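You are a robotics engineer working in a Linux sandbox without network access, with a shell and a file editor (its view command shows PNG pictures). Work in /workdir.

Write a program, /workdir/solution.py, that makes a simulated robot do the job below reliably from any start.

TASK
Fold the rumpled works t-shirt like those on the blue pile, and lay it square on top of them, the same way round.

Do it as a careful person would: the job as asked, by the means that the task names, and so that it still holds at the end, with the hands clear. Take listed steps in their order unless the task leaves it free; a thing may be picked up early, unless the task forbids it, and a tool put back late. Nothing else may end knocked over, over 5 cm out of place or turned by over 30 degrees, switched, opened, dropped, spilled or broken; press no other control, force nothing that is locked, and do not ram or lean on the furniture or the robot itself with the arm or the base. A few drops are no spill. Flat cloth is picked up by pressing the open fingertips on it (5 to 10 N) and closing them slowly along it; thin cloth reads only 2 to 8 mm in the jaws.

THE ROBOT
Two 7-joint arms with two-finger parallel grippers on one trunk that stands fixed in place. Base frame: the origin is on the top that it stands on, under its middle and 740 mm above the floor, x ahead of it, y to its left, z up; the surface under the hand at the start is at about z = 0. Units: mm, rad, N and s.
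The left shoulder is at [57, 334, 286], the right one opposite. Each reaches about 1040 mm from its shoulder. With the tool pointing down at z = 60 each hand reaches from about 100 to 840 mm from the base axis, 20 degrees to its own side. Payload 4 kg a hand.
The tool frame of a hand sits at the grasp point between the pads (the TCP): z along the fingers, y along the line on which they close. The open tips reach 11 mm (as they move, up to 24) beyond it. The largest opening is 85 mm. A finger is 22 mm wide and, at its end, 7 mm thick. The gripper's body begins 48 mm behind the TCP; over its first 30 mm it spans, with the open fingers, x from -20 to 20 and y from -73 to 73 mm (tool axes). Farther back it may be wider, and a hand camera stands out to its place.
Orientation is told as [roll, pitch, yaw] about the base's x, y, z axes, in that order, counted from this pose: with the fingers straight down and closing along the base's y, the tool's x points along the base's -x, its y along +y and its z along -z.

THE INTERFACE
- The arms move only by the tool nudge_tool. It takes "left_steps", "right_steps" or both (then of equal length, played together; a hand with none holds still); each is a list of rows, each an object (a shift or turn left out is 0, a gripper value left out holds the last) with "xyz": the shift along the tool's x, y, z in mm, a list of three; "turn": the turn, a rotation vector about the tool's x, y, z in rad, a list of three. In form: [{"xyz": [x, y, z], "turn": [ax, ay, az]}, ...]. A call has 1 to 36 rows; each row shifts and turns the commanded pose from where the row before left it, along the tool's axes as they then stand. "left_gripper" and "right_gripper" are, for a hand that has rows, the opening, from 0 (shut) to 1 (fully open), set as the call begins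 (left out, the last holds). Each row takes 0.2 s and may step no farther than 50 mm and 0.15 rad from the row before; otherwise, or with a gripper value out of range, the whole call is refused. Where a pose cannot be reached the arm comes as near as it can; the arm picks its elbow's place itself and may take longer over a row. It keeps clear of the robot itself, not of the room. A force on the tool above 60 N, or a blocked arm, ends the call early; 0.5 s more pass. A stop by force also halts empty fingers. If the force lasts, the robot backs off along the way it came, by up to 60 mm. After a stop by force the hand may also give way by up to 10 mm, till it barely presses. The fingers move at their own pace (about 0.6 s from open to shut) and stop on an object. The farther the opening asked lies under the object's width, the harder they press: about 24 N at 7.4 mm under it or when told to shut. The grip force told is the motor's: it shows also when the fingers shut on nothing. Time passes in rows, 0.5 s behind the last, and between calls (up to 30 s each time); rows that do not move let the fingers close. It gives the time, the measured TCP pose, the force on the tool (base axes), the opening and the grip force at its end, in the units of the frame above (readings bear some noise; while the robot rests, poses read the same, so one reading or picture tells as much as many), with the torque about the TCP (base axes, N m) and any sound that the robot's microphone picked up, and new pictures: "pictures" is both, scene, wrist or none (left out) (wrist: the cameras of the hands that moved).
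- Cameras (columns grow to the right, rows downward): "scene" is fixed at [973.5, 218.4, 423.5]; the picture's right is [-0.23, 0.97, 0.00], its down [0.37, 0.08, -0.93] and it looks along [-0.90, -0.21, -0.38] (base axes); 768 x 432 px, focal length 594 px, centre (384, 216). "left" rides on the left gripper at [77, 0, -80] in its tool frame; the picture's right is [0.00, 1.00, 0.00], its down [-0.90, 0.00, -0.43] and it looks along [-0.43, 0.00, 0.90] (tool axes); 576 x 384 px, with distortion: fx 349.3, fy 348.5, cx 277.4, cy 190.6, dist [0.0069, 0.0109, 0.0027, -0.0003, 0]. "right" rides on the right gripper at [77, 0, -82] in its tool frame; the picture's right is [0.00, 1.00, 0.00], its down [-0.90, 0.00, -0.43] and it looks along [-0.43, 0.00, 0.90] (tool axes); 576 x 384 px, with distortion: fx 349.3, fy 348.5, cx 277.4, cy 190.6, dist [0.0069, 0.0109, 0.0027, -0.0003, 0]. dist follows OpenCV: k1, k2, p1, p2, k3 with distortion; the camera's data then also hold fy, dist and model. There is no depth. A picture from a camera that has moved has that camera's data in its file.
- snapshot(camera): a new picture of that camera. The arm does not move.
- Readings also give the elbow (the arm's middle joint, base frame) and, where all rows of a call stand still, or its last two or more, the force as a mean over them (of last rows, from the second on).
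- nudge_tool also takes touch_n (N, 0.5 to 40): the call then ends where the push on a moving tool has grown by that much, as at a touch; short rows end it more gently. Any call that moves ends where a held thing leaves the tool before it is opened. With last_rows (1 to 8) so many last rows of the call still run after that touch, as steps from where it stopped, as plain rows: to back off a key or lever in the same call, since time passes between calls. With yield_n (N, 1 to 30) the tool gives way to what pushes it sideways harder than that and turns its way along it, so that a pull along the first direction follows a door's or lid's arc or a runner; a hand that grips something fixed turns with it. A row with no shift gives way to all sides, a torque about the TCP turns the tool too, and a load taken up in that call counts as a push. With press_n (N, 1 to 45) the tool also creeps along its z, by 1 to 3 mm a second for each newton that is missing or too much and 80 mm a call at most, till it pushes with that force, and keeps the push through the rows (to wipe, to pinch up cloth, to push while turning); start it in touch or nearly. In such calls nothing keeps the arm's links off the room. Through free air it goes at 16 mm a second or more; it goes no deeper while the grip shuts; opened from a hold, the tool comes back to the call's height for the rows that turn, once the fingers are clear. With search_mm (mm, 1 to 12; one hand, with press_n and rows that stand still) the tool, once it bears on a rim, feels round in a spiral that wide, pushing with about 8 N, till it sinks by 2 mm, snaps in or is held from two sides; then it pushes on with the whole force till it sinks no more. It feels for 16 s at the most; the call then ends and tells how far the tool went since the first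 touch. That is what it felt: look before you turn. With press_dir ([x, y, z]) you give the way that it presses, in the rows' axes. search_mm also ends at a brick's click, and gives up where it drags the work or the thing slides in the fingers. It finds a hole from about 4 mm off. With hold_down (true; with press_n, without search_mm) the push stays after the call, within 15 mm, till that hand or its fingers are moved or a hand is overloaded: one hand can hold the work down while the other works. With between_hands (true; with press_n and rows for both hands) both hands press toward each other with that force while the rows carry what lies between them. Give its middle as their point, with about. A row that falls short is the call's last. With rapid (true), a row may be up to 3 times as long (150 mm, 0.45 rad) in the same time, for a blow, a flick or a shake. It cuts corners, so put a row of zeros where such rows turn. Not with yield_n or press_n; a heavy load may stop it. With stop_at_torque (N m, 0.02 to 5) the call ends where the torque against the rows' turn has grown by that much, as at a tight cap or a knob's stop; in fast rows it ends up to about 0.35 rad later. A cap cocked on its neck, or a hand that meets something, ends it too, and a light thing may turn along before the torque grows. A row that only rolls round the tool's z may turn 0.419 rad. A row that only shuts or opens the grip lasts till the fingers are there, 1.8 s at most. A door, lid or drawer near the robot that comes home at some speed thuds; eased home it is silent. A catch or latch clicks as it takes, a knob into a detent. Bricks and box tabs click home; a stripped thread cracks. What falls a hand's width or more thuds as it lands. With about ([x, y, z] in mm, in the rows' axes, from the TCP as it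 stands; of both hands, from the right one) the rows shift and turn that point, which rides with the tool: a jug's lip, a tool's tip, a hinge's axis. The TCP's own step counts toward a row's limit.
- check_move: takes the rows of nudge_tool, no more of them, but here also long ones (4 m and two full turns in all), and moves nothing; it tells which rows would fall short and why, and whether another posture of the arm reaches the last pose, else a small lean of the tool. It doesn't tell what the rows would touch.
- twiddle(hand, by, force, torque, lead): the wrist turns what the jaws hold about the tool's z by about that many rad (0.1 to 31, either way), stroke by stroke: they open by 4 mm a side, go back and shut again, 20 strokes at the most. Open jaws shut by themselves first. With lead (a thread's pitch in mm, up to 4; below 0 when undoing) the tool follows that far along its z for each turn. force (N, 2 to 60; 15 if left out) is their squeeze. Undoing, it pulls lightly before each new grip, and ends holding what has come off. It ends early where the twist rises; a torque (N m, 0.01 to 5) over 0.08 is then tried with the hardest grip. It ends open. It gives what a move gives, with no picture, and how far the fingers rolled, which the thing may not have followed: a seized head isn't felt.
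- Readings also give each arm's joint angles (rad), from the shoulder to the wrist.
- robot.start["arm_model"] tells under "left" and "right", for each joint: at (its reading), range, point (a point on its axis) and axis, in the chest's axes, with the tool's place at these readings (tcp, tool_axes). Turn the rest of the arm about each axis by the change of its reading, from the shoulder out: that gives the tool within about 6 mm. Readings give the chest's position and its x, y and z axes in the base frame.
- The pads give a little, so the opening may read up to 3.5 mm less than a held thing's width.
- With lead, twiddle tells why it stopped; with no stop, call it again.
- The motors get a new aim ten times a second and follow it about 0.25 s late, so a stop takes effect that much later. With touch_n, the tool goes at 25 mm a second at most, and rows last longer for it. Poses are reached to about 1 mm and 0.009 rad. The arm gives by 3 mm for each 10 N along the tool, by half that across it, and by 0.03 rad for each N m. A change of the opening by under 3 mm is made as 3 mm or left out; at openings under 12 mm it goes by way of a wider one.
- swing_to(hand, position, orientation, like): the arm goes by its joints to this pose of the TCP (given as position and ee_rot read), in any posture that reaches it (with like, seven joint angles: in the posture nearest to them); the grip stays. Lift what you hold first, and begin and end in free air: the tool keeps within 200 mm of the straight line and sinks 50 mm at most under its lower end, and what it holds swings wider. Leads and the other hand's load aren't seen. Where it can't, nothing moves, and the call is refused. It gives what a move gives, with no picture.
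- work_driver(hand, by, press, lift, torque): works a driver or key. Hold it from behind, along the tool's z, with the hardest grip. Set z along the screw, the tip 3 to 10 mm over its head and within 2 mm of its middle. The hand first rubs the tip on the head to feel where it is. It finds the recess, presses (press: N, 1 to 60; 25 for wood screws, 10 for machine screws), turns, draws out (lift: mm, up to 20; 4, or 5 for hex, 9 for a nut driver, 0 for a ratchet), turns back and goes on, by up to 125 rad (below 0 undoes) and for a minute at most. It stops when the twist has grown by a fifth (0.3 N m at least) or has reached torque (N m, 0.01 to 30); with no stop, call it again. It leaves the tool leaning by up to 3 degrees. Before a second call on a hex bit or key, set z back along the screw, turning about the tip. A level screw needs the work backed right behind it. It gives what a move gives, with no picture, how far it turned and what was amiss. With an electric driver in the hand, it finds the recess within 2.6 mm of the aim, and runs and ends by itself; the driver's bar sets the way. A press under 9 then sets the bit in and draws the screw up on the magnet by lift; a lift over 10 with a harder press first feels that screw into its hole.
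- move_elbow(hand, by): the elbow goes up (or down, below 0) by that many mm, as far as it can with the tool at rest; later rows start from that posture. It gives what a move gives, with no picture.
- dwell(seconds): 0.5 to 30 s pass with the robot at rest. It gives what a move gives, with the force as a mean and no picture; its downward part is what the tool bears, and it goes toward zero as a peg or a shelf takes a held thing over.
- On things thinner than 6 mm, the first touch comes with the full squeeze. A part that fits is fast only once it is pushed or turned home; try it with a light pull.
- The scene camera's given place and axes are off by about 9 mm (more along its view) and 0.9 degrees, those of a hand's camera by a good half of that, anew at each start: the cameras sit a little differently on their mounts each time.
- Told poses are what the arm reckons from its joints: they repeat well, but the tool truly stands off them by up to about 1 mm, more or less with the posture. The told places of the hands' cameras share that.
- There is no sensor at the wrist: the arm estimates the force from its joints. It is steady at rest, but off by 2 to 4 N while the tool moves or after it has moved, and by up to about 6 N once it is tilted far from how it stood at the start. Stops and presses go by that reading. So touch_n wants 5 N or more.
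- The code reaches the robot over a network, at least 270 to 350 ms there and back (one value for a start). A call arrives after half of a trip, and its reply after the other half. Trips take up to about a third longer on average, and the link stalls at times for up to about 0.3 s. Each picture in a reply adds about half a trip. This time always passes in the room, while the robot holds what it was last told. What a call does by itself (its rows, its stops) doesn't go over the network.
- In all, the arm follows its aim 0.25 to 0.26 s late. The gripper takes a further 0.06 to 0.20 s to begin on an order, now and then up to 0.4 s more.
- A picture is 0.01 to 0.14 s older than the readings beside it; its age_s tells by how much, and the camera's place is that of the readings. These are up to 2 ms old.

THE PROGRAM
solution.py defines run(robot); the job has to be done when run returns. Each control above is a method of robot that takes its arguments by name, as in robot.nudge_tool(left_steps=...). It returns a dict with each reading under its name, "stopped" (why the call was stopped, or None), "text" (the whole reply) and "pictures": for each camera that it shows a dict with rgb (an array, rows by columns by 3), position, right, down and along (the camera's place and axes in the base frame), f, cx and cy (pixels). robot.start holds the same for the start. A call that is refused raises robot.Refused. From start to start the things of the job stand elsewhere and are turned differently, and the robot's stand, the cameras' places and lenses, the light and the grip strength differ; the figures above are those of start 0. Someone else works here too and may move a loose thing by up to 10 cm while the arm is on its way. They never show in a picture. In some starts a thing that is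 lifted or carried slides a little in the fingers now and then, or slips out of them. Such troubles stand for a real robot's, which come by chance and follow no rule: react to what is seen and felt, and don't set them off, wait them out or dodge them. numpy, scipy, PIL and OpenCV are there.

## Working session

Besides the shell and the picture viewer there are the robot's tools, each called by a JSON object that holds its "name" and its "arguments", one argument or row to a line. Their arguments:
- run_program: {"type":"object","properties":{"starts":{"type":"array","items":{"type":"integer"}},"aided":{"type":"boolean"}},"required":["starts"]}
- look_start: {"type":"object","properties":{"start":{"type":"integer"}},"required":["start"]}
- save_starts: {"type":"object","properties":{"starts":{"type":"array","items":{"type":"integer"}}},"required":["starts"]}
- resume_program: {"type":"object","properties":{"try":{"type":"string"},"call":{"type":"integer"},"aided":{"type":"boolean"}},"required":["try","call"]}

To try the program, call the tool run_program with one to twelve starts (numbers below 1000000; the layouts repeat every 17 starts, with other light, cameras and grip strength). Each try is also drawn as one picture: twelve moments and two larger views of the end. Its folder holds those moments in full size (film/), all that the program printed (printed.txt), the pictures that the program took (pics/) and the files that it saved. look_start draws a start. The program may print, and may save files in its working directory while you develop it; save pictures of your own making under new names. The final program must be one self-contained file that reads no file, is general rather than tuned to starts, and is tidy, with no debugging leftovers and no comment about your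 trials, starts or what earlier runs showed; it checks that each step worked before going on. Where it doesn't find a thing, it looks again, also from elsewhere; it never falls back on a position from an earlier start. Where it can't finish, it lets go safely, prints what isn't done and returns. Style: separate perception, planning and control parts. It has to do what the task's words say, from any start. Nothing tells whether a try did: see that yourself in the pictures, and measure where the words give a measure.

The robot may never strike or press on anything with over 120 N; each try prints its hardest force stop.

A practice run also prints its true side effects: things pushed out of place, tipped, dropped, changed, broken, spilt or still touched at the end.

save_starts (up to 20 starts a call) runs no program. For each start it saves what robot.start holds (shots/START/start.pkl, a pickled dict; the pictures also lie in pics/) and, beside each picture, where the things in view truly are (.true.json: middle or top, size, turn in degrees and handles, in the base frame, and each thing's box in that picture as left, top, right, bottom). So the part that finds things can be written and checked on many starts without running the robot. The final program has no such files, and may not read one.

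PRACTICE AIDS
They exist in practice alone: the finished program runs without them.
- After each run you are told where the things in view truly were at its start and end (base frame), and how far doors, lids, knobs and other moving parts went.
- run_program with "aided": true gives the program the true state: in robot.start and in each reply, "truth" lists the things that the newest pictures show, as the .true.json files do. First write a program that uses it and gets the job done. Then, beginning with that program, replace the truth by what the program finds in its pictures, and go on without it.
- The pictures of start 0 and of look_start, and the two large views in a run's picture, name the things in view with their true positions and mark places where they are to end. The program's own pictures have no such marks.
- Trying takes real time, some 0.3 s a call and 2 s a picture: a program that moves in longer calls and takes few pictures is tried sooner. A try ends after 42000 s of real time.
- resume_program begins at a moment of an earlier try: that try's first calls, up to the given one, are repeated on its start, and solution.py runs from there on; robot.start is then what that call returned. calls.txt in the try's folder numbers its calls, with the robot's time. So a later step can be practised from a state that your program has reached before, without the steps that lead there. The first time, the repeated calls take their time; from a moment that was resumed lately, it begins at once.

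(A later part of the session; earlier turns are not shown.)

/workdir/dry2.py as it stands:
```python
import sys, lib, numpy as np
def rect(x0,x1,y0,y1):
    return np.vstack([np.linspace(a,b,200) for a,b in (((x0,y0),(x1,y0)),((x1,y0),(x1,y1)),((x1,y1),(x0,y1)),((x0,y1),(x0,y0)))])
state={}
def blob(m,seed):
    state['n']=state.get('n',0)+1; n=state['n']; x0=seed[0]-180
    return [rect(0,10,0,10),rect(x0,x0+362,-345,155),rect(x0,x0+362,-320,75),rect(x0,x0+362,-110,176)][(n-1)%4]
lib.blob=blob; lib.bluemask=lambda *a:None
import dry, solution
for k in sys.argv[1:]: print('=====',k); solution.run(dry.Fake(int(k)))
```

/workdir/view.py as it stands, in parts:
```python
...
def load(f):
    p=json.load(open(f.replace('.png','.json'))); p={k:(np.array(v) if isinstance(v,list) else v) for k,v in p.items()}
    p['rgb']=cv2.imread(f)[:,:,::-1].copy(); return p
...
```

View /workdir/start0/pics/000_scene.png

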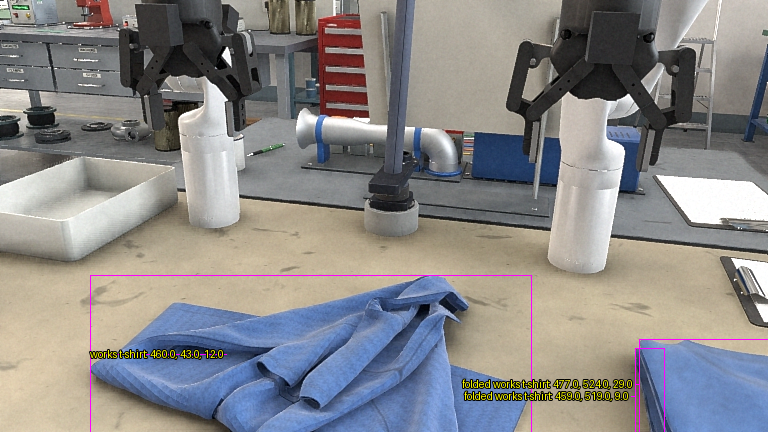

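```bash
cd /workdir; ls runs/007_start*/ ; for k in 0 2 3 5 6 8 10 14; do echo == $k; tail -n 22 runs/007_start$k/printed.txt | cut -c1-220; done | head -150; cat shots/0/pics/000_scene.true.json | head -120
```

```text
runs/007_start0/:
calls.txt
film
film.png
pics
printed.txt
solution.py

runs/007_start10/:
calls.txt
film
film.png
pics
printed.txt
solution.py

runs/007_start14/:
calls.txt
film
film.png
pics
printed.txt
solution.py

runs/007_start2/:
calls.txt
film
film.png
pics
printed.txt
solution.py

runs/007_start3/:
calls.txt
film
film.png
pics
printed.txt
solution.py

runs/007_start5/:
calls.txt
film
film.png
pics
printed.txt
solution.py

runs/007_start6/:
calls.txt
film
film.png
pics
printed.txt
solution.py

runs/007_start8/:
calls.txt
film
film.png
pics
printed.txt
solution.py
== 0
0 start 0 t=0.0 05:47:46  | l [467, 278, 294] F0 w85.1 g0 | r [445, -117, 288] F0 w85.1 g0
('near', 0, 42, 5)
1 over neck t=5.1 05:47:54  | l [436, 340, 299] F0 w41.6 g0 | r [290, 136, 110] F0 w85.1 g0
2 down t=6.6 05:48:09  | l [436, 340, 299] F0 w41.6 g0 | r [290, 135, 27] F0 w85.1 g1
3 grip t=9.6 05:50:10  | l [436, 340, 299] F0 w41.6 g0 | r [292, 136, 32] F7 w8.3 g22
4 carry t=12.7 05:52:42  | l [436, 340, 299] F0 w41.6 g0 | r [627, 92, 119] F0 w8.0 g21
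      cloth [[441, 271, 2], [328, -203, 2], [563, 44, 32], [615, 18, 28]] neck [618.0, 96.0, 91.0] open 0.32 top 147.0
5 drop t=16.8 05:54:23  | l [426, 261, 200] F0 w41.6 g0 | r [361, -232, 200] F0 w41.9 g0
      cloth [[441, 271, 2], [328, -203, 2], [560, 42, 32], [613, 17, 24]] neck [668.0, 128.0, 7.0] open 0.34 top 70.0
6 down t=19.3 05:54:39  | l [442, 250, 24] F7 w42.2 g1 | r [337, -184, 24] F5 w41.9 g0
7 grip t=21.4 05:55:53  | l [444, 249, 27] F9 w1.9 g23 | r [338, -184, 26] F8 w2.6 g24
8 lift t=27.1 05:58:52  | l [429, 197, 810] F-1 w1.9 g22 | r [430, -256, 811] F0 w2.6 g24
      cloth [[453, 209, 800], [454, -270, 799], [429, -306, 242], [433, 233, 226]] neck [456.0, -50.0, 130.0] open 0.09 top 804.0
9 out t=32.4 06:01:56  | l [745, 196, 519] F-1 w1.9 g22 | r [744, -257, 519] F0 w2.6 g24
      cloth [[762, 209, 503], [762, -270, 500], [740, -290, -63], [773, 232, -72]] neck [743.0, -46.0, -169.0] open 0.08 top 512.0
10 lay t=36.6 06:03:52  | l [250, 197, 199] F-1 w1.9 g23 | r [249, -256, 202] F0 w2.6 g24
      cloth [[249, 208, 175], [248, -269, 176], [698, -334, -68], [724, 238, -72]] neck [699.0, -41.0, -183.0] open 0.69 top 187.0
11 release t=39.0 06:04:51  | l [250, 198, 200] F-1 w51.5 g0 | r [249, -256, 201] F1 w50.9 g0
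12 look t=42.9 06:05:40  | l [420, 300, 560] F0 w51.5 g0 | r [420, -79, 560] F0 w50.9 g0
== 2
0 start 2 t=0.0 05:47:46  | l [419, 189, 304] F0 w85.2 g0 | r [515, -281, 300] F0 w85.2 g0
('away', 0, 50, 12)
1 over neck t=5.3 05:47:56  | l [308, 244, 300] F1 w50.5 g0 | r [243, 0, 109] F2 w85.2 g0
2 down t=6.7 05:48:13  | l [308, 244, 300] F1 w50.5 g0 | r [243, 1, 27] F2 w85.2 g0
3 grip t=9.9 05:50:17  | l [308, 244, 300] F1 w50.5 g0 | r [244, 1, 30] F7 w8.1 g30
4 carry t=12.9 05:52:48  | l [308, 244, 300] F1 w50.5 g0 | r [575, 76, 119] F1 w8.1 g29
      cloth [[335, 179, 2], [399, -305, 2], [524, 0, 27], [589, -7, 32]] neck [564.0, 76.0, 91.0] open 0.32 top 146.0
5 drop t=16.9 05:54:21  | l [326, 165, 200] F1 w50.5 g0 | r [436, -319, 200] F1 w49.9 g0
      cloth [[335, 179, 2], [399, -305, 2], [522, -1, 27], [586, -8, 21]] neck [623.0, 131.0, 11.0] open 0.35 top 67.0
6 down t=19.4 05:54:41  | l [350, 160, 23] F8 w50.8 g1 | r [408, -283, 23] F8 w50.5 g2
7 grip t=21.9 05:56:18  | l [351, 160, 26] F10 w3.7 g30 | r [410, -283, 26] F9 w3.7 g32
8 lift t=27.2 05:59:22  | l [431, 108, 810] F1 w3.7 g30 | r [429, -346, 810] F-3 w3.1 g32
      cloth [[451, 126, 800], [450, -359, 801], [494, -359, 251], [475, 143, 249]] neck [460.0, -120.0, 149.0] open 0.09 top 808.0
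9 lay t=35.0 06:03:48  | l [800, 109, 121] F1 w3.7 g29 | r [799, -347, 120] F1 w3.1 g32
      cloth [[808, 127, 100], [808, -360, 100], [498, -358, 1], [503, 126, 1]] neck [330.0, -118.0, 2.0] open 0.65 top 113.0
10 release t=37.1 06:04:45  | l [799, 108, 120] F0 w51.1 g0 | r [799, -347, 120] F1 w50.8 g0
11 look t=41.5 06:05:26  | l [421, 211, 560] F0 w51.1 g0 | r [419, -169, 560] F0 w50.8 g0
== 3
0 start 3 t=0.0 05:47:47  | l [442, 130, 333] F0 w85.3 g0 | r [455, -298, 250] F0 w85.3 g0
('away', 1, 60, 18)
1 over neck t=5.1 05:47:55  | l [437, 212, 300] F0 w60.5 g0 | r [302, 1, 110] F1 w85.3 g0
2 down t=6.6 05:48:11  | l [437, 212, 300] F0 w60.5 g0 | r [302, 1, 28] F0 w85.3 g0
3 grip t=9.4 05:50:10  | l [437, 212, 300] F0 w60.5 g0 | r [302, 1, 32] F9 w7.6 g38
4 carry t=12.6 05:52:46  | l [438, 212, 300] F0 w60.5 g0 | r [641, -27, 120] F1 w7.1 g37
      cloth [[445, 143, 2], [354, -338, 2], [604, -38, 13], [630, -99, 26]] neck [633.0, -24.0, 91.0] open 0.32 top 145.0
5 drop t=16.6 05:54:50  | l [431, 132, 200] F1 w60.5 g0 | r [389, -364, 200] F1 w60.5 g0
      cloth [[445, 143, 2], [354, -338, 2], [603, -38, 13], [630, -100, 21]] neck [713.0, 5.0, -48.0] open 0.35 top 58.0
6 down t=19.2 05:55:05  | l [459, 120, 21] F4 w60.9 g1 | r [376, -321, 20] F7 w60.9 g1
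7 grip t=25.6 05:59:33  | l [461, 119, 26] F7 w4.0 g43 | r [376, -320, 26] F10 w4.4 g5
8 lift t=31.1 06:03:31  | l [430, 59, 810] F0 w4.0 g44 | r [431, -396, 810] F0 w4.4 g6
      cloth [[446, 73, 801], [456, -408, 797], [451, -409, 256], [449, 65, 260]] neck [452.0, -163.0, 156.0] open 0.09 top 807.0
9 shake t=35.6 06:05:27  | l [430, 59, 810] F0 w4.0 g44 | r [431, -396, 810] F0 w4.4 g5
      cloth [[446, 73, 801], [456, -408, 798], [479, -402, 256], [472, 69, 260]] neck [462.0, -163.0, 154.0] open 0.11 top 807.0
10 lay t=39.0 06:06:34  | l [238, 58, 788] F2 w4.0 g44 | r [227, -396, 783] F0 w4.4 g5
    !! left hand out of reach, approached as far as the arm can row 6 (row 6: the arm would meet the robot's body; short by 13.0 mm and 0.0 rad)
      cloth [[253, 73, 780], [252, -408, 771], [246, -402, 230], [251, 65, 239]] neck [256.0, -156.0, 130.0] open 0.1 top 784.0
11 release t=41.3 06:07:22  | l [239, 59, 788] F2 w50.8 g0 | r [227, -396, 783] F0 w51.2 g0
12 look t=45.1 06:07:49  | l [240, 59, 847] F1 w50.8 g0 | r [227, -395, 878] F0 w51.2 g0
    !! left hand out of reach, approached as far as the arm can row 2 (row 2: joint 4, 6 at its end (1 is at the shoulder); short by 35.0 mm and 0.017 rad)
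      cloth [[279, 0, 42], [243, -290, 79], [248, -483, 1], [258, 15, 1]] neck [289.0, -309.0, 1.0] open 0.19 top 100.0
== 5
0 start 5 t=0.0 05:47:47  | l [495, 330, 299] F0 w85.3 g0 | r [451, -89, 300] F0 w85.3 g0
('sleeve', 0, 0, 0)
1 over t=5.1 05:47:57  | l [591, 113, 119] F1 w51.3 g0 | r [401, -172, 300] F2 w59.2 g0
2 down t=6.9 05:48:09  | l [591, 112, 38] F0 w51.3 g0 | r [401, -172, 300] F2 w59.2 g0
3 grip t=9.2 05:49:26  | l [591, 113, 38] F0 w5.2 g28 | r [401, -172, 300] F2 w59.2 g0
4 aside t=12.2 05:51:26  | l [486, 341, 130] F0 w5.2 g28 | r [489, 111, 150] F0 w59.2 g0
      cloth [[357, 376, 2], [617, 43, 2], [400, 317, 91], [498, 343, 123]] neck [249.0, 201.0, 2.0] open 0.28 top 133.0
5 down t=16.2 05:54:23 stopped in row 7 (left hand): the force on the tool passed its limit at 72 N (the readings are from after the stop) (hand on the other arm); the commanded pose is now the measured one | l [493, 350
    !! stops so far 1, the hardest at 72 N
    !! stopped in row 7 (left hand) the force on the tool passed its limit at 72 N (the readings are from after the stop) (hand on the other arm); the commanded pose is now the measured one
6 grip t=18.0 05:55:42  | l [494, 353, 138] F0 w5.2 g27 | r [412, 303, 136] F1 w0.0 g32
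    !! stops so far 1, the hardest at 72 N
7 lift t=25.1 06:00:04  | l [429, 417, 783] F-1 w5.2 g27 | r [484, -329, 817] F-4 w0.0 g32
    !! stops so far 1, the hardest at 72 N
      cloth [[371, 473, 260], [493, 365, 21], [420, 361, 84], [440, 420, 792]] neck [383.0, 464.0, 420.0] open 0.1 top 807.0
8 lay t=33.1 06:04:29  | l [391, 320, 58] F0 w5.2 g27 | r [402, -400, 92] F2 w0.0 g33
    !! stops so far 1, the hardest at 72 N
      cloth [[741, 310, -174], [746, 332, -417], [713, 316, -335], [404, 320, 50]] neck [683.0, 421.0, 11.0] open 0.18 top 63.0
9 release t=35.4 06:05:44  | l [392, 320, 57] F0 w51.6 g0 | r [402, -400, 92] F0 w51.6 g0
    !! stops so far 1, the hardest at 72 N
10 look t=38.9 06:06:10  | l [409, 368, 566] F-1 w51.6 g0 | r [439, -52, 570] F-1 w51.6 g0
    !! stops so far 1, the hardest at 72 N
== 6
0 start 6 t=0.0 05:48:17  | l [444, 118, 337] F0 w85.2 g0 | r [450, -304, 336] F0 w85.2 g0
('sleeve', 1, 0, 0)
1 over t=5.2 05:48:27  | l [561, -97, 120] F0 w51.3 g0 | r [360, -373, 300] F3 w59.1 g0
2 down t=7.0 05:48:43  | l [561, -96, 32] F0 w51.3 g0 | r [360, -373, 300] F3 w59.1 g0
3 grip t=13.1 05:53:27  | l [560, -96, 32] F2 w6.3 g16 | r [360, -373, 300] F3 w59.1 g0
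4 aside t=16.7 05:56:18  | l [465, 135, 130] F0 w6.0 g15 | r [459, -94, 151] F3 w59.1 g0
      cloth [[321, 187, 2], [584, -135, 2], [366, 128, 86], [477, 137, 129]] neck [230.0, 18.0, 2.0] open 0.27 top 138.0
5 down t=20.2 05:58:30  | l [464, 146, 124] F-11 w6.0 g15 | r [351, 130, 100] F14 w59.1 g0
6 grip t=22.0 06:00:00  | l [464, 145, 124] F-11 w6.0 g15 | r [351, 130, 100] F14 w0.0 g31
7 lift t=29.6 06:05:08  | l [450, 181, 780] F-2 w6.0 g15 | r [449, -518, 782] F2 w0.0 g32
      cloth [[518, 200, 477], [533, 117, 413], [506, 186, 270], [455, 183, 791]] neck [398.0, 205.0, 414.0] open 0.08 top 804.0
8 lay t=36.5 06:08:23  | l [380, 180, 50] F1 w6.0 g15 | r [380, -519, 52] F2 w0.0 g32
      cloth [[630, 223, 15], [703, 137, 13], [751, 162, -121], [392, 182, 50]] neck [647.0, 173.0, 2.0] open 0.19 top 83.0
9 release t=38.8 06:09:27  | l [380, 180, 50] F0 w50.7 g0 | r [380, -519, 52] F2 w51.6 g0
10 look t=42.3 06:10:18  | l [420, 161, 560] F0 w51.3 g0 | r [419, -218, 562] F2 w51.6 g0
      cloth [[630, 217, 11], [705, 137, 11], [745, 164, -124], [368, 190, 56]] neck [648.0, 173.0, 2.0] open 0.19 top 80.0
== 8
0 start 8 t=0.0 05:47:46  | l [425, 176, 302] F0 w85.1 g0 | r [436, -145, 312] F0 w85.1 g0
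('nearhalf', 0, 42, 8)
1 over neck t=5.1 05:47:55  | l [400, 232, 300] F0 w42.5 g0 | r [306, 0, 110] F0 w85.1 g0
2 down t=6.5 05:48:11  | l [400, 232, 301] F0 w42.5 g0 | r [306, 0, 28] F-2 w85.1 g0
3 grip t=9.5 05:50:16  | l [400, 232, 301] F0 w42.5 g0 | r [306, 1, 32] F5 w8.4 g22
4 carry t=12.5 05:52:43  | l [400, 232, 301] F0 w42.5 g0 | r [644, 35, 120] F-1 w8.4 g21
      cloth [[418, 166, 2], [420, -323, 2], [587, -27, 31], [647, -42, 27]] neck [632.0, 37.0, 91.0] open 0.32 top 145.0
5 drop t=16.5 05:54:47  | l [408, 154, 200] F0 w42.5 g0 | r [459, -342, 201] F0 w42.5 g0
      cloth [[419, 166, 2], [420, -323, 2], [586, -28, 31], [646, -42, 20]] neck [719.0, 72.0, -67.0] open 0.35 top 56.0
6 down t=19.0 05:55:03  | l [427, 146, 24] F2 w42.9 g0 | r [429, -303, 24] F1 w42.5 g0
7 grip t=21.6 05:56:42  | l [428, 145, 26] F6 w4.0 g26 | r [429, -303, 26] F4 w4.0 g25
8 lift t=27.0 06:00:04  | l [430, 108, 810] F-3 w4.0 g26 | r [430, -346, 810] F-2 w3.5 g26
      cloth [[453, 127, 799], [450, -362, 801], [416, -384, 257], [433, 106, 249]] neck [448.0, -123.0, 147.0] open 0.09 top 808.0
9 lay t=34.3 06:04:12  | l [615, 108, 50] F-2 w3.5 g26 | r [615, -346, 50] F0 w3.5 g26
      cloth [[614, 128, 26], [614, -361, 28], [406, -368, 1], [416, 121, 1]] neck [591.0, -120.0, 2.0] open 0.48 top 40.0
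10 release t=36.4 06:05:10  | l [615, 108, 50] F-1 w50.8 g0 | r [615, -346, 51] F0 w50.4 g0
11 look t=40.1 06:05:18  | l [420, 211, 560] F-1 w50.8 g0 | r [420, -169, 560] F-1 w50.4 g0
      cloth [[610, 127, 13], [604, -362, 13], [406, -368, 1], [416, 121, 1]] neck [591.0, -120.0, 2.0] open 0.48 top 38.0
== 10
0 start 10 t=0.0 05:48:14  | l [387, 249, 306] F0 w85.1 g0 | r [454, -78, 343] F0 w85.1 g0
('awayhalf', 0, 50, 16)
1 over neck t=5.1 05:48:23  | l [383, 351, 299] F0 w50.4 g0 | r [250, 136, 109] F-2 w85.1 g0
2 down t=6.5 05:48:41  | l [383, 350, 299] F0 w50.4 g0 | r [250, 136, 27] F-1 w85.1 g0
3 grip t=12.5 05:52:54  | l [383, 350, 299] F0 w50.4 g0 | r [252, 136, 32] F6 w8.5 g18
4 carry t=15.6 05:55:12  | l [383, 350, 299] F0 w50.4 g0 | r [590, 115, 119] F-1 w7.9 g18
      cloth [[393, 282, 2], [312, -199, 2], [533, 68, 29], [583, 43, 27]] neck [580.0, 118.0, 90.0] open 0.32 top 146.0
5 drop t=19.6 05:56:56  | l [377, 271, 199] F0 w50.4 g0 | r [345, -226, 200] F0 w50.4 g0
      cloth [[393, 282, 2], [312, -199, 2], [531, 67, 30], [582, 42, 23]] neck [669.0, 143.0, 9.0] open 0.35 top 62.0
6 down t=22.1 05:57:09  | l [406, 259, 22] F6 w50.8 g1 | r [331, -182, 23] F7 w51.1 g1
7 grip t=24.9 05:59:03  | l [408, 258, 26] F10 w4.3 g25 | r [333, -181, 26] F5 w2.9 g38
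8 lift t=30.6 06:03:00  | l [430, 197, 809] F-6 w4.3 g24 | r [430, -257, 810] F-2 w2.9 g38
      cloth [[452, 210, 798], [448, -272, 803], [428, -309, 278], [447, 223, 262]] neck [458.0, -35.0, 161.0] open 0.11 top 806.0
9 lay t=38.9 06:06:16  | l [299, 197, 50] F0 w3.6 g37 | r [299, -257, 50] F0 w2.3 g38
      cloth [[298, 210, 25], [299, -274, 30], [530, -302, 1], [531, 215, 1]] neck [353.0, -36.0, 2.0] open 0.52 top 40.0
10 release t=41.4 06:06:53  | l [300, 197, 49] F0 w51.1 g0 | r [299, -258, 50] F-2 w51.1 g0
11 look t=45.3 06:07:00  | l [419, 300, 559] F0 w51.1 g0 | r [419, -80, 560] F-2 w51.1 g0
      cloth [[272, 212, 4], [283, -272, 14], [530, -302, 1], [531, 215, 1]] neck [353.0, -36.0, 2.0] open 0.53 top 36.0
== 14
0 start 14 t=0.0 05:47:47  | l [448, 308, 277] F0 w85.2 g0 | r [431, -164, 278] F0 w85.2 g0
('near', 1, 50, 12)
1 over neck t=5.1 05:47:55  | l [370, 289, 300] F-1 w50.4 g0 | r [227, 83, 109] F0 w85.2 g0
2 down t=6.6 05:48:11  | l [370, 289, 301] F-1 w50.4 g0 | r [228, 82, 27] F0 w85.2 g0
3 grip t=9.8 05:50:23  | l [370, 289, 301] F-1 w50.4 g0 | r [229, 82, 31] F6 w8.4 g20
4 carry t=12.9 05:53:02  | l [370, 289, 301] F-1 w50.4 g0 | r [565, 43, 120] F-1 w7.9 g20
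      cloth [[371, 220, 2], [273, -264, 2], [492, 0, 21], [549, -33, 28]] neck [555.0, 47.0, 92.0] open 0.32 top 146.0
5 drop t=16.9 05:54:49  | l [361, 210, 200] F-1 w50.4 g0 | r [303, -284, 201] F0 w50.4 g0
      cloth [[371, 220, 2], [273, -264, 2], [490, -1, 21], [548, -34, 21]] neck [627.0, 92.0, 2.0] open 0.35 top 66.0
6 down t=19.5 05:55:05  | l [379, 198, 23] F2 w50.4 g0 | r [288, -247, 22] F6 w50.9 g1
{"time_s": 0.0, "things": [{"name": "works t-shirt", "centre": [460.0, 43.0, 12.0], "corners": [[667.0, 200.0, 1.0], [258.0, 173.0, 5.0], [362.0, -232.0, 2.0], [528.0, -232.0, 4.0]], "top_z": 49.0, "own_corners": [[426.0, 261.0, 2.0], [362.0, -232.0, 2.0], [508.0, 23.0, 34.0], [608.0, 26.0, 28.0]], "lies_open": 0.37, "neck": [281.0, 155.0, 2.0], "box": [90, 275, 531, 432]}, {"name": "folded works t-shirt", "centre": [477.0, 524.0, 29.0], "size": [286.0, 372.0, 20.0], "yaw": 91.0, "tilt": 0, "foot_top_z": [20.0, 39.0], "box": [639, 339, 768, 432]}, {"name": "folded works t-shirt", "centre": [459.0, 519.0, 9.0], "size": [286.0, 372.0, 20.0], "yaw": 89.0, "tilt": 0, "foot_top_z": [-4.0, 22.0], "box": [635, 348, 664, 432]}]}
```

```bash
cd /workdir; ls runs/007_start10/pics | grep png | tr '\n' ' '; python3 view.py "100,750,-450,750" 1.2 5 1 $(ls runs/007_start10/pics/*_right.png | tail -1) $(ls runs/007_start10/pics/*_left.png | tail -1)
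```

```text
000_left.png 000_right.png 000_scene.png 006_scene.png 007_left.png 007_right.png 007_scene.png 011_left.png 011_right.png 011_scene.png 012_left.png 012_right.png 012_scene.png 014_left.png 014_right.png 014_scene.png 
```

View /workdir/tmp/m.png

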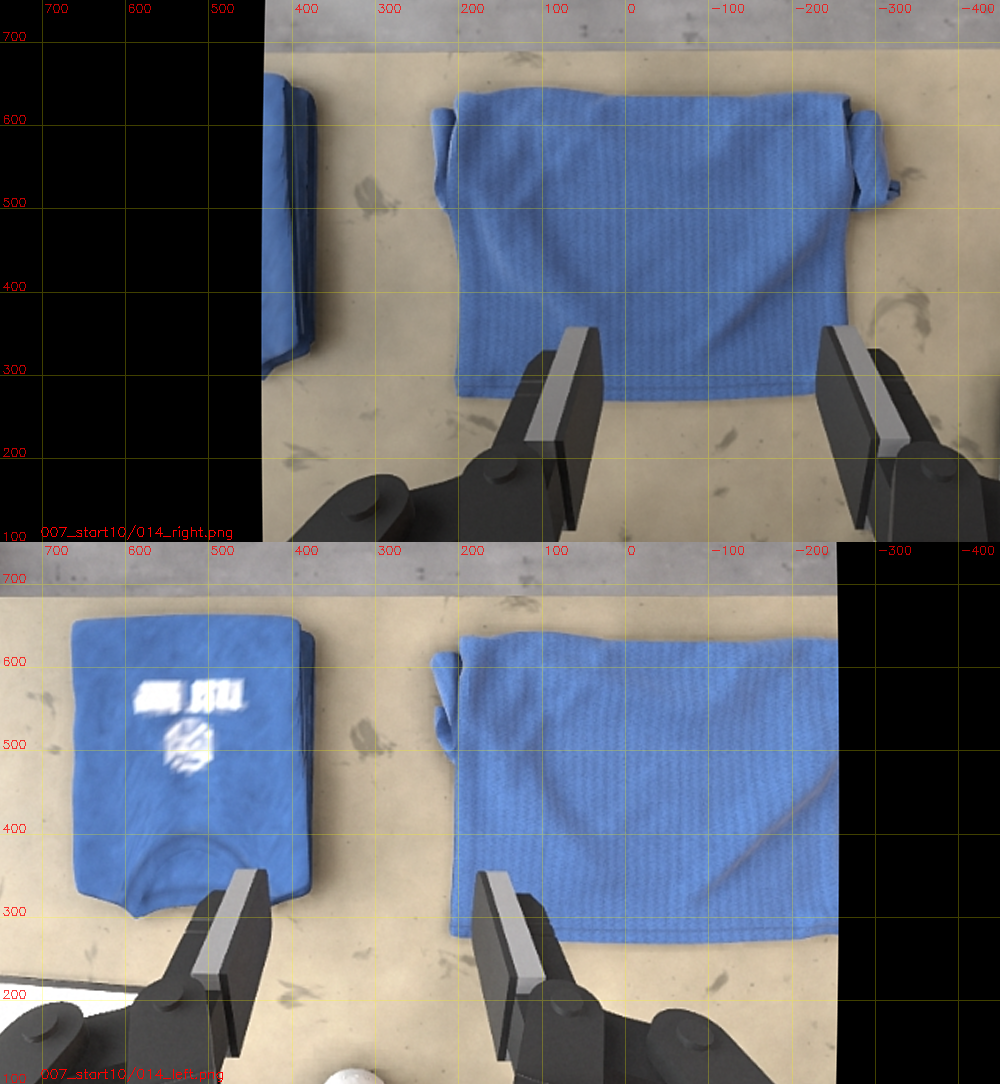

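View /workdir/runs/007_start10/film.png

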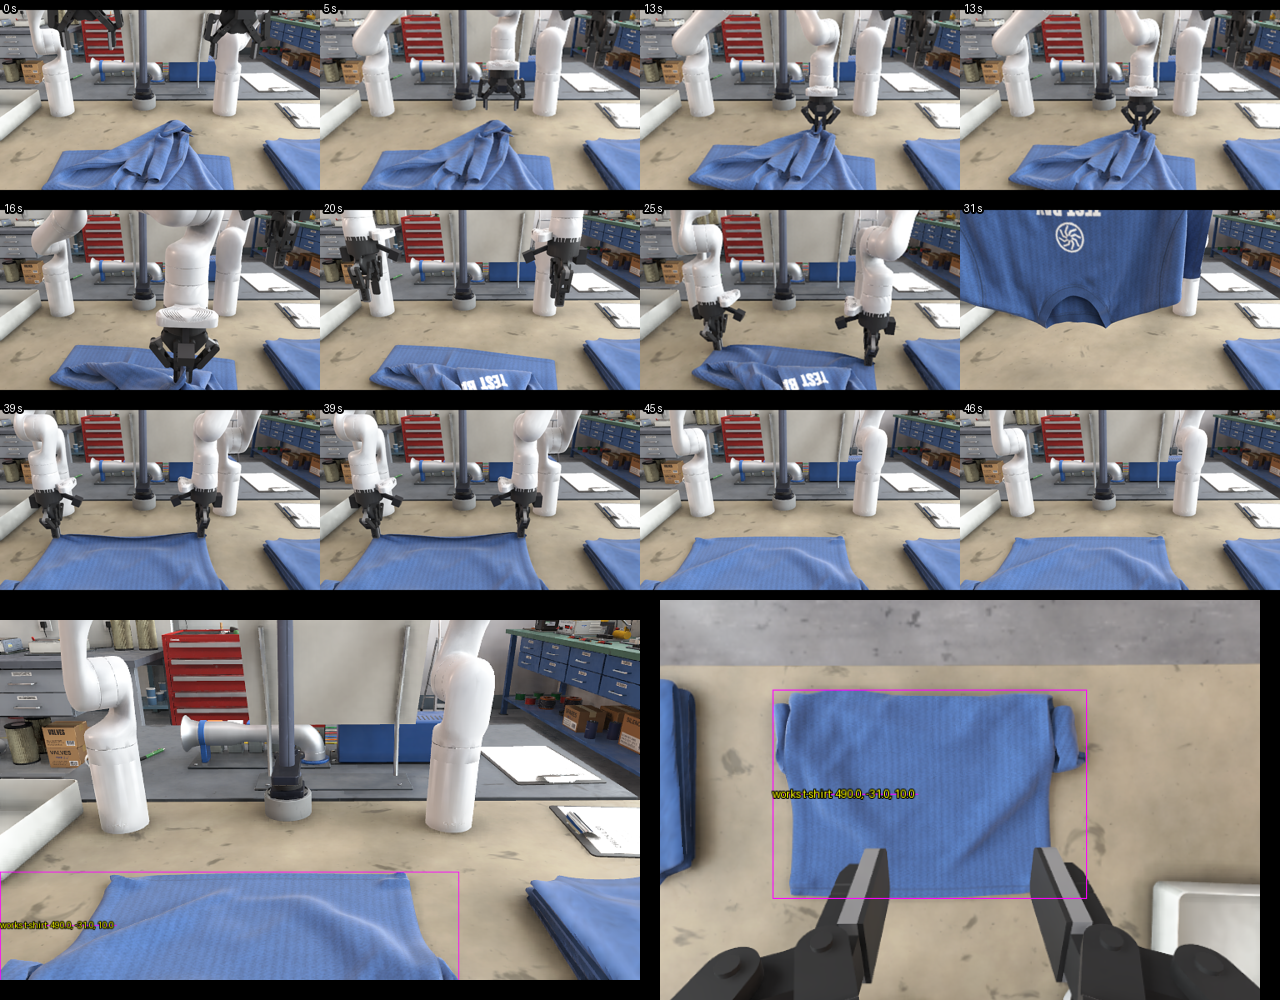

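```bash
cd /workdir; python3 - <<'E'
import pickle,numpy as np
for k in range(17):
    s=pickle.load(open(f'shots/{k}/start.pkl','rb'))
    print(k,[np.round(s[h+'_joint angles'],2).tolist() for h in ('left','right')],[np.round(s[h+'_position']).tolist() for h in ('left','right')],np.round(s['left_ee_rot'],2),np.round(s['right_ee_rot'],2))
print(s['arm_model']['left']['range'],s['arm_model']['right']['range'])
E
python3 dry2.py 0 5 2>&1 | cut -c1-170
```

```text
0 [[-0.66, 0.53, -1.24, 1.57, 0.5, 1.4, 2.52], [0.06, 0.4, -0.65, 1.5, 0.25, 1.32, 2.41]] [[467.0, 278.0, 294.0], [445.0, -117.0, 288.0]] [ 0. -0. -0.] [ 0. -0.  0.]
1 [[-0.02, 0.23, -0.47, 1.67, 0.11, 1.26, 2.67], [0.22, 0.45, -0.52, 1.49, 0.23, 1.25, 2.38]] [[416.0, 194.0, 292.0], [452.0, -87.0, 259.0]] [0. 0. 0.] [0. 0. 0.]
2 [[-0.14, 0.26, -0.66, 1.63, 0.17, 1.31, 2.6], [-0.51, 0.57, -1.07, 1.4, 0.5, 1.46, 2.6]] [[419.0, 189.0, 304.0], [515.0, -281.0, 300.0]] [0. 0. 0.] [ 0.  0. -0.]
3 [[-0.03, 0.38, -0.76, 1.42, 0.26, 1.45, 2.42], [-0.78, 0.75, -1.52, 1.71, 0.76, 1.44, 2.28]] [[442.0, 130.0, 333.0], [455.0, -298.0, 250.0]] [-0. -0.  0.] [ 0. -0. -0.]
4 [[0.01, 0.38, -0.69, 1.49, 0.25, 1.35, 2.43], [-0.74, 0.66, -1.48, 1.59, 0.66, 1.5, 2.37]] [[442.0, 128.0, 302.0], [462.0, -287.0, 294.0]] [0. 0. 0.] [ 0. -0. -0.]
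5 [[-0.71, 0.57, -1.2, 1.48, 0.53, 1.45, 2.65], [0.2, 0.42, -0.53, 1.4, 0.22, 1.37, 2.4]] [[495.0, 330.0, 299.0], [451.0, -89.0, 300.0]] [ 0. -0.  0.] [0. 0. 0.]
6 [[0.13, 0.36, -0.54, 1.38, 0.18, 1.46, 2.47], [-0.82, 0.58, -1.49, 1.52, 0.58, 1.57, 2.48]] [[444.0, 118.0, 337.0], [450.0, -304.0, 336.0]] [0. 0. 0.] [0. 0. 0.]
7 [[0.07, 0.33, -0.54, 1.52, 0.17, 1.34, 2.52], [-0.84, 0.74, -1.58, 1.72, 0.75, 1.47, 2.31]] [[437.0, 142.0, 306.0], [445.0, -313.0, 262.0]] [-0. -0.  0.] [ 0.  0. -0.]
8 [[0.01, 0.26, -0.5, 1.6, 0.13, 1.31, 2.61], [-0.06, 0.36, -0.74, 1.51, 0.24, 1.37, 2.46]] [[425.0, 176.0, 302.0], [436.0, -145.0, 312.0]] [0. 0. 0.] [0. 0. 0.]
9 [[0.52, 0.44, 0.96, 1.46, -0.36, 1.42, -2.69], [0.64, 0.31, -0.14, 1.54, 0.04, 1.29, 2.36]] [[507.0, 375.0, 306.0], [374.0, -40.0, 291.0]] [ 0. -0.  0.] [0. 0. 0.]
10 [[-0.84, 0.52, -1.61, 1.75, 0.52, 1.44, 2.28], [0.36, 0.4, -0.32, 1.27, 0.12, 1.5, 2.47]] [[387.0, 249.0, 306.0], [454.0, -78.0, 343.0]] [0. 0. 0.] [ 0. -0. -0.]
11 [[0.07, 0.33, -0.54, 1.52, 0.17, 1.34, 2.52], [0.8, 0.45, 1.24, 1.64, -0.44, 1.36, -2.65]] [[436.0, 142.0, 306.0], [471.0, -342.0, 285.0]] [-0.  0. -0.] [ 0. -0.  0.]
12 [[-0.84, 0.55, -1.41, 1.62, 0.55, 1.44, 2.52], [-0.18, 0.34, -0.85, 1.46, 0.25, 1.46, 2.47]] [[446.0, 311.0, 302.0], [431.0, -160.0, 340.0]] [0. 0. 0.] [0. 0. 0.]
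13 [[-0.3, 0.52, -0.84, 1.56, 0.4, 1.24, 2.54], [0.11, 0.4, -0.59, 1.48, 0.22, 1.32, 2.42]] [[495.0, 224.0, 245.0], [446.0, -113.0, 290.0]] [0. 0. 0.] [ 0.  0. -0.]
14 [[-0.79, 0.52, -1.29, 1.68, 0.51, 1.34, 2.56], [-0.09, 0.34, -0.7, 1.63, 0.23, 1.25, 2.49]] [[448.0, 308.0, 277.0], [431.0, -164.0, 278.0]] [ 0. -0.  0.] [ 0. -0. -0.]
15 [[-0.09, 0.58, -0.74, 1.42, 0.39, 1.29, 2.47], [-0.67, 0.55, -1.36, 1.45, 0.54, 1.56, 2.48]] [[518.0, 163.0, 246.0], [469.0, -275.0, 337.0]] [ 0.  0. -0.] [ 0. -0.  0.]
16 [[-0.12, 0.19, -0.54, 1.66, 0.11, 1.31, 2.7], [-0.49, 0.5, -1.11, 1.44, 0.45, 1.47, 2.53]] [[409.0, 211.0, 310.0], [484.0, -248.0, 319.0]] [ 0. -0.  0.] [ 0. -0. -0.]
[[-3.05433, 3.05433], [-2.19911, 2.19911], [-3.05433, 3.05433], [0.03491, 2.53073], [-3.05433, 3.05433], [-2.04204, 2.04204], [-3.05433, 3.05433]] [[-3.05433, 3.05433], [-2.19911, 2.19911], [-3.05433, 3.05433], [0.03491, 2.53073], [-3.05433, 3.05433], [-2.04204, 2.04204], [-3.05433, 3.05433]]
===== 0
0 start 0 t=0.0 06:27:02  | l [467, 278, 294] F0 w85.1 g0 | r [445, -117, 288] F0 w85.1 g0
(75, 0, 'fold')
1 survey t=3.1 06:27:02  | l [420, 330, 330] F0 w85.0 g0 | r [420, -150, 330] F0 w85.0 g0
2 survey t=7.3 06:27:02  | l [280, 400, 580] F0 w85.0 g0 | r [280, -60, 580] F0 w85.0 g0
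offset []
3 over neck t=11.0 06:27:02  | l [486, 341, 300] F0 w51.0 g0 | r [291, 136, 110] F0 w85.0 g0
4 down t=12.4 06:27:02  | l [486, 341, 300] F0 w51.0 g0 | r [291, 136, 30] F0 w85.0 g0
5 grip t=13.7 06:27:02  | l [486, 341, 300] F0 w51.0 g0 | r [291, 136, 30] F0 w3.0 g0
6 carry t=16.3 06:27:02  | l [486, 341, 300] F0 w51.0 g0 | r [578, 98, 120] F0 w3.0 g0
7 drop t=20.0 06:27:02  | l [426, 261, 250] F0 w51.0 g0 | r [362, -232, 250] F0 w51.0 g0
      cloth [[426, 261, 2], [362, -232, 2], [508, 23, 34], [608, 26, 28]] neck [281.0, 155.0, 2.0] open 0.37 top 49.0
8 hem over t=21.4 06:27:02  | l [437, 239, 131] F0 w50.0 g0 | r [378, -214, 131] F0 w50.0 g0
9 hem down t=23.3 06:27:02  | l [437, 239, 21] F0 w50.0 g0 | r [378, -214, 21] F0 w50.0 g0
10 hem grip t=24.9 06:27:02  | l [437, 239, 23] F0 w3.0 g0 | r [378, -214, 23] F0 w3.0 g0
11 lift t=30.8 06:27:02  | l [250, 131, 725] F0 w3.0 g0 | r [250, -321, 725] F0 w3.0 g0
      cloth [[426, 261, 2], [362, -232, 2], [508, 23, 34], [608, 26, 28]] neck [281.0, 155.0, 2.0] open 0.37 top 49.0
   ** right fast joint 0.37
12 half t=36.4 06:27:02  | l [338, 131, 42] F0 w3.0 g0 | r [338, -321, 42] F0 w3.0 g0
      cloth [[426, 261, 2], [362, -232, 2], [508, 23, 34], [608, 26, 28]] neck [281.0, 155.0, 2.0] open 0.37 top 49.0
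13 release t=38.4 06:27:02  | l [320, 131, 137] F0 w29.7 g0 | r [320, -321, 137] F0 w29.7 g0
14 look t=42.3 06:27:02  | l [380, 400, 420] F0 w85.0 g0 | r [280, -60, 580] F0 w85.0 g0
      cloth [[426, 261, 2], [362, -232, 2], [508, 23, 34], [608, 26, 28]] neck [281.0, 155.0, 2.0] open 0.37 top 49.0
H: neck 260.0 fold 622.0 sides 155.0 -345.0 left profile [(70, np.float64(155.0)), (90, np.float64(155.0)), (110, np.float64(155.0)), (130, np.float64(155.0)), (150, np.f
   **** right short (np.float64(23.84724816764369), 9, array([599., 142., 279.])) [-2.43 -1.21 -3.03  0.33 -0.08  1.58 -0.67]
   ** right fast joint 1.85
   ** arms near 163
15 side over t=45.8 06:27:02  | l [335, 142, 133] F0 w50.0 g0 | r [599, 142, 133] F0 w50.0 g0
   ** arms near 162
16 side down t=47.6 06:27:02  | l [335, 142, 23] F0 w50.0 g0 | r [599, 142, 23] F0 w50.0 g0
   ** arms near 164
17 side grip t=49.2 06:27:02  | l [335, 142, 25] F0 w3.0 g0 | r [599, 142, 25] F0 w3.0 g0
   ** arms near 152
18 flip t=51.7 06:27:02  | l [335, 14, 52] F0 w3.0 g0 | r [599, 14, 52] F0 w3.0 g0
   ** arms near 122
19 release t=53.8 06:27:02  | l [335, -16, 147] F0 w29.7 g0 | r [599, -16, 147] F0 w29.7 g0
   ** arms near 134
20 look t=57.2 06:27:02  | l [380, 400, 420] F0 w85.0 g0 | r [280, -60, 580] F0 w85.0 g0
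      cloth [[426, 261, 2], [362, -232, 2], [508, 23, 34], [608, 26, 28]] neck [281.0, 155.0, 2.0] open 0.37 top 49.0
flap: fold 622.0 left far/near 75.0 75.0 right -320.0 profile [(50, np.float64(75.0)), (70, np.float64(75.0)), (90, np.float64(75.0)), (110, np.float64(75.0)), (130, np.f
   ** arms near 140
21 roll over t=60.7 06:27:02  | l [328, 59, 135] F0 w56.0 g0 | r [590, 59, 135] F0 w56.0 g0
   ** arms near 147
22 roll down t=62.5 06:27:02  | l [328, 59, 25] F0 w56.0 g0 | r [590, 59, 25] F0 w56.0 g0
   ** arms near 164
23 roll grip t=64.2 06:27:02  | l [328, 59, 28] F0 w3.0 g0 | r [590, 59, 28] F0 w3.0 g0
   ** arms near 95
24 lift t=68.4 06:27:02  | l [328, -50, 530] F0 w3.0 g0 | r [590, -50, 530] F0 w3.0 g0
      cloth [[426, 261, 2], [362, -232, 2], [508, 23, 34], [608, 26, 28]] neck [281.0, 155.0, 2.0] open 0.37 top 49.0
   ** arms near 135
25 drape t=72.9 06:27:02  | l [328, -85, 58] F0 w3.0 g0 | r [590, -85, 58] F0 w3.0 g0
      cloth [[426, 261, 2], [362, -232, 2], [508, 23, 34], [608, 26, 28]] neck [281.0, 155.0, 2.0] open 0.37 top 49.0
   ** arms near 125
26 release t=74.9 06:27:02  | l [328, -103, 153] F0 w29.7 g0 | r [590, -103, 153] F0 w29.7 g0
   ** left fast joint 0.44
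   ** arms near 130
27 look t=78.6 06:27:03  | l [380, 400, 420] F0 w85.0 g0 | r [280, -60, 580] F0 w85.0 g0
      cloth [[426, 261, 2], [362, -232, 2], [508, 23, 34], [608, 26, 28]] neck [281.0, 155.0, 2.0] open 0.37 top 49.0
packet: x 260.0 622.0 far 176.0 -110.0 near 176.0 -110.0
28  t=81.2 06:27:03  | l [430, 250, 380] F0 w85.0 g0 | r [430, -150, 380] F0 w85.0 g0
29 carry over t=83.7 06:27:03  | l [604, 138, 134] F0 w60.0 g0 | r [604, -72, 134] F0 w60.0 g0
30 carry down t=85.5 06:27:03  | l [604, 138, 24] F0 w60.0 g0 | r [604, -72, 24] F0 w60.0 g0
31 carry grip t=87.2 06:27:03  | l [604, 138, 28] F0 w3.0 g0 | r [604, -72, 28] F0 w3.0 g0
32 lift t=93.0 06:27:03  | l [276, 629, 450] F0 w3.0 g0 | r [277, 419, 450] F0 w3.0 g0
      cloth [[426, 261, 2], [362, -232, 2], [508, 23, 34], [608, 26, 28]] neck [281.0, 155.0, 2.0] open 0.37 top 49.0
33 lay t=96.7 06:27:03  | l [636, 629, 95] F0 w3.0 g0 | r [637, 419, 95] F0 w3.0 g0
      cloth [[426, 261, 2], [362, -232, 2], [508, 23, 34], [608, 26, 28]] neck [281.0, 155.0, 2.0] open 0.37 top 49.0
34 release t=98.7 06:27:03  | l [654, 629, 190] F0 w29.7 g0 | r [655, 419, 190] F0 w29.7 g0
   **** left short (np.float64(6.216056944191031), 2, array([654., 629., 309.])) [-1.09 -0.11 -0.04  1.16 -0.39  1.84  0.9 ]
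35 end t=103.2 06:27:03  | l [306, 524, 580] F0 w85.0 g0 | r [400, -100, 420] F0 w85.0 g0
      cloth [[426, 261, 2], [362, -232, 2], [508, 23, 34], [608, 26, 28]] neck [281.0, 155.0, 2.0] open 0.37 top 49.0
{'name': 'works t-shirt', 'centre': [460.0, 43.0, 12.0], 'corners': [[667.0, 200.0, 1.0], [258.0, 173.0, 5.0], [362.0, -232.0, 2.0], [528.0, -232.0, 4.0]], 'top_z': 49.0,
===== 5
0 start 5 t=0.0 06:27:03  | l [495, 330, 299] F0 w85.3 g0 | r [451, -89, 300] F0 w85.3 g0
(75, 1, 'collar')
1 survey t=3.1 06:27:03  | l [420, 330, 330] F0 w85.0 g0 | r [420, -150, 330] F0 w85.0 g0
2 survey t=7.3 06:27:03  | l [280, 400, 580] F0 w85.0 g0 | r [280, -60, 580] F0 w85.0 g0
offset []
3 over neck t=10.8 06:27:03  | l [450, 406, 300] F0 w51.0 g0 | r [275, 182, 110] F0 w85.0 g0
4 down t=12.2 06:27:03  | l [450, 406, 300] F0 w51.0 g0 | r [275, 182, 30] F0 w85.0 g0
5 grip t=13.4 06:27:03  | l [450, 406, 300] F0 w51.0 g0 | r [275, 182, 30] F0 w3.0 g0
   **** right short (np.float64(2.164282206658394), 8, array([565., 189., 120.])) [ 0.79  1.36 -0.17  0.04  0.17  1.73 -0.78]
6 carry t=16.1 06:27:03  | l [450, 406, 300] F0 w51.0 g0 | r [565, 189, 120] F0 w3.0 g0
   **** right short (np.float64(3.052309753517136), 0, array([565., 187., 133.])) [ 0.2   0.24 -0.29  1.79  0.08  1.12  1.08]
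7 drop t=19.8 06:27:03  | l [390, 326, 250] F0 w51.0 g0 | r [401, -171, 250] F0 w51.0 g0
      cloth [[390, 326, 2], [401, -171, 2], [507, 103, 34], [606, 121, 28]] neck [263.0, 200.0, 2.0] open 0.37 top 49.0
8 hem over t=21.2 06:27:03  | l [404, 306, 131] F0 w50.0 g0 | r [415, -151, 131] F0 w50.0 g0
9 hem down t=23.1 06:27:03  | l [404, 306, 21] F0 w50.0 g0 | r [415, -151, 21] F0 w50.0 g0
10 hem grip t=24.7 06:27:03  | l [404, 306, 23] F0 w3.0 g0 | r [415, -151, 23] F0 w3.0 g0
11 lift t=30.5 06:27:03  | l [250, 131, 725] F0 w3.0 g0 | r [250, -321, 725] F0 w3.0 g0
      cloth [[390, 326, 2], [401, -171, 2], [507, 103, 34], [606, 121, 28]] neck [263.0, 200.0, 2.0] open 0.37 top 49.0
12 half t=36.2 06:27:03  | l [338, 131, 42] F0 w3.0 g0 | r [338, -321, 42] F0 w3.0 g0
      cloth [[390, 326, 2], [401, -171, 2], [507, 103, 34], [606, 121, 28]] neck [263.0, 200.0, 2.0] open 0.37 top 49.0
13 release t=38.2 06:27:03  | l [320, 131, 137] F0 w29.7 g0 | r [320, -321, 137] F0 w29.7 g0
14 look t=42.1 06:27:03  | l [380, 400, 420] F0 w85.0 g0 | r [280, -60, 580] F0 w85.0 g0
      cloth [[390, 326, 2], [401, -171, 2], [507, 103, 34], [606, 121, 28]] neck [263.0, 200.0, 2.0] open 0.37 top 49.0
H: neck 260.0 fold 622.0 sides 155.0 -345.0 left profile [(70, np.float64(155.0)), (90, np.float64(155.0)), (110, np.float64(155.0)), (130, np.float64(155.0)), (150, np.f
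   **** right short (np.float64(23.76815873994078), 9, array([599., 142., 279.])) [-2.43 -1.21 -3.03  0.33 -0.08  1.58 -0.67]
   ** right fast joint 1.59
   ** arms near 162
15 side over t=45.5 06:27:03  | l [335, 142, 133] F0 w50.0 g0 | r [599, 142, 133] F0 w50.0 g0
   ** arms near 162
16 side down t=47.4 06:27:03  | l [335, 142, 23] F0 w50.0 g0 | r [599, 142, 23] F0 w50.0 g0
   ** arms near 167
17 side grip t=49.0 06:27:03  | l [335, 142, 25] F0 w3.0 g0 | r [599, 142, 25] F0 w3.0 g0
   ** left fast joint 0.36
   ** right fast joint 0.59
   ** arms near 149
18 flip t=50.5 06:27:03  | l [335, 14, 52] F0 w3.0 g0 | r [599, 14, 52] F0 w3.0 g0
   ** arms near 124
19 release t=52.5 06:27:03  | l [335, -16, 147] F0 w29.7 g0 | r [599, -16, 147] F0 w29.7 g0
   ** arms near 136
20 look t=56.0 06:27:03  | l [380, 400, 420] F0 w85.0 g0 | r [280, -60, 580] F0 w85.0 g0
      cloth [[390, 326, 2], [401, -171, 2], [507, 103, 34], [606, 121, 28]] neck [263.0, 200.0, 2.0] open 0.37 top 49.0
flap: fold 622.0 left far/near 75.0 75.0 right -320.0 profile [(50, np.float64(75.0)), (70, np.float64(75.0)), (90, np.float64(75.0)), (110, np.float64(75.0)), (130, np.f
   ** arms near 140
21 roll over t=59.5 06:27:03  | l [328, 59, 135] F0 w56.0 g0 | r [590, 59, 135] F0 w56.0 g0
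   ** arms near 147
22 roll down t=61.3 06:27:03  | l [328, 59, 25] F0 w56.0 g0 | r [590, 59, 25] F0 w56.0 g0
   ** arms near 163
23 roll grip t=63.0 06:27:03  | l [328, 59, 28] F0 w3.0 g0 | r [590, 59, 28] F0 w3.0 g0
   ** arms near 95
24 lift t=67.2 06:27:03  | l [328, -50, 530] F0 w3.0 g0 | r [590, -50, 530] F0 w3.0 g0
      cloth [[390, 326, 2], [401, -171, 2], [507, 103, 34], [606, 121, 28]] neck [263.0, 200.0, 2.0] open 0.37 top 49.0
   ** arms near 135
25 drape t=71.7 06:27:03  | l [328, -85, 58] F0 w3.0 g0 | r [590, -85, 58] F0 w3.0 g0
      cloth [[390, 326, 2], [401, -171, 2], [507, 103, 34], [606, 121, 28]] neck [263.0, 200.0, 2.0] open 0.37 top 49.0
   ** arms near 125
26 release t=73.7 06:27:03  | l [328, -103, 153] F0 w29.7 g0 | r [590, -103, 153] F0 w29.7 g0
   ** arms near 130
27 look t=77.4 06:27:03  | l [380, 400, 420] F0 w85.0 g0 | r [280, -60, 580] F0 w85.0 g0
      cloth [[390, 326, 2], [401, -171, 2], [507, 103, 34], [606, 121, 28]] neck [263.0, 200.0, 2.0] open 0.37 top 49.0
packet: x 260.0 622.0 far 176.0 -110.0 near 176.0 -110.0
28  t=80.0 06:27:03  | l [380, 250, 380] F0 w85.0 g0 | r [380, -150, 380] F0 w85.0 g0
29 carry over t=82.3 06:27:03  | l [286, 146, 129] F0 w72.0 g0 | r [286, -80, 129] F0 w72.0 g0
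30 carry down t=84.1 06:27:03  | l [286, 146, 19] F0 w72.0 g0 | r [286, -80, 19] F0 w72.0 g0
31 carry grip t=85.8 06:27:03  | l [286, 146, 27] F0 w3.0 g0 | r [286, -80, 27] F0 w3.0 g0
32 lift t=91.8 06:27:04  | l [666, 637, 430] F0 w3.0 g0 | r [667, 411, 430] F0 w3.0 g0
      cloth [[390, 326, 2], [401, -171, 2], [507, 103, 34], [606, 121, 28]] neck [263.0, 200.0, 2.0] open 0.37 top 49.0
33 lay t=95.3 06:27:04  | l [362, 637, 90] F0 w3.0 g0 | r [362, 411, 90] F0 w3.0 g0
      cloth [[390, 326, 2], [401, -171, 2], [507, 103, 34], [606, 121, 28]] neck [263.0, 200.0, 2.0] open 0.37 top 49.0
34 release t=97.3 06:27:04  | l [338, 637, 185] F0 w29.7 g0 | r [338, 411, 185] F0 w29.7 g0
35 end t=101.6 06:27:04  | l [306, 524, 580] F0 w85.0 g0 | r [400, -100, 420] F0 w85.0 g0
      cloth [[390, 326, 2], [401, -171, 2], [507, 103, 34], [606, 121, 28]] neck [263.0, 200.0, 2.0] open 0.37 top 49.0
{'name': 'works t-shirt', 'centre': [457.0, 116.0, 12.0], 'corners': [[638.0, 302.0, 1.0], [237.0, 214.0, 5.0], [401.0, -171.0, 2.0], [565.0, -146.0, 4.0]], 'top_z': 49.0
```

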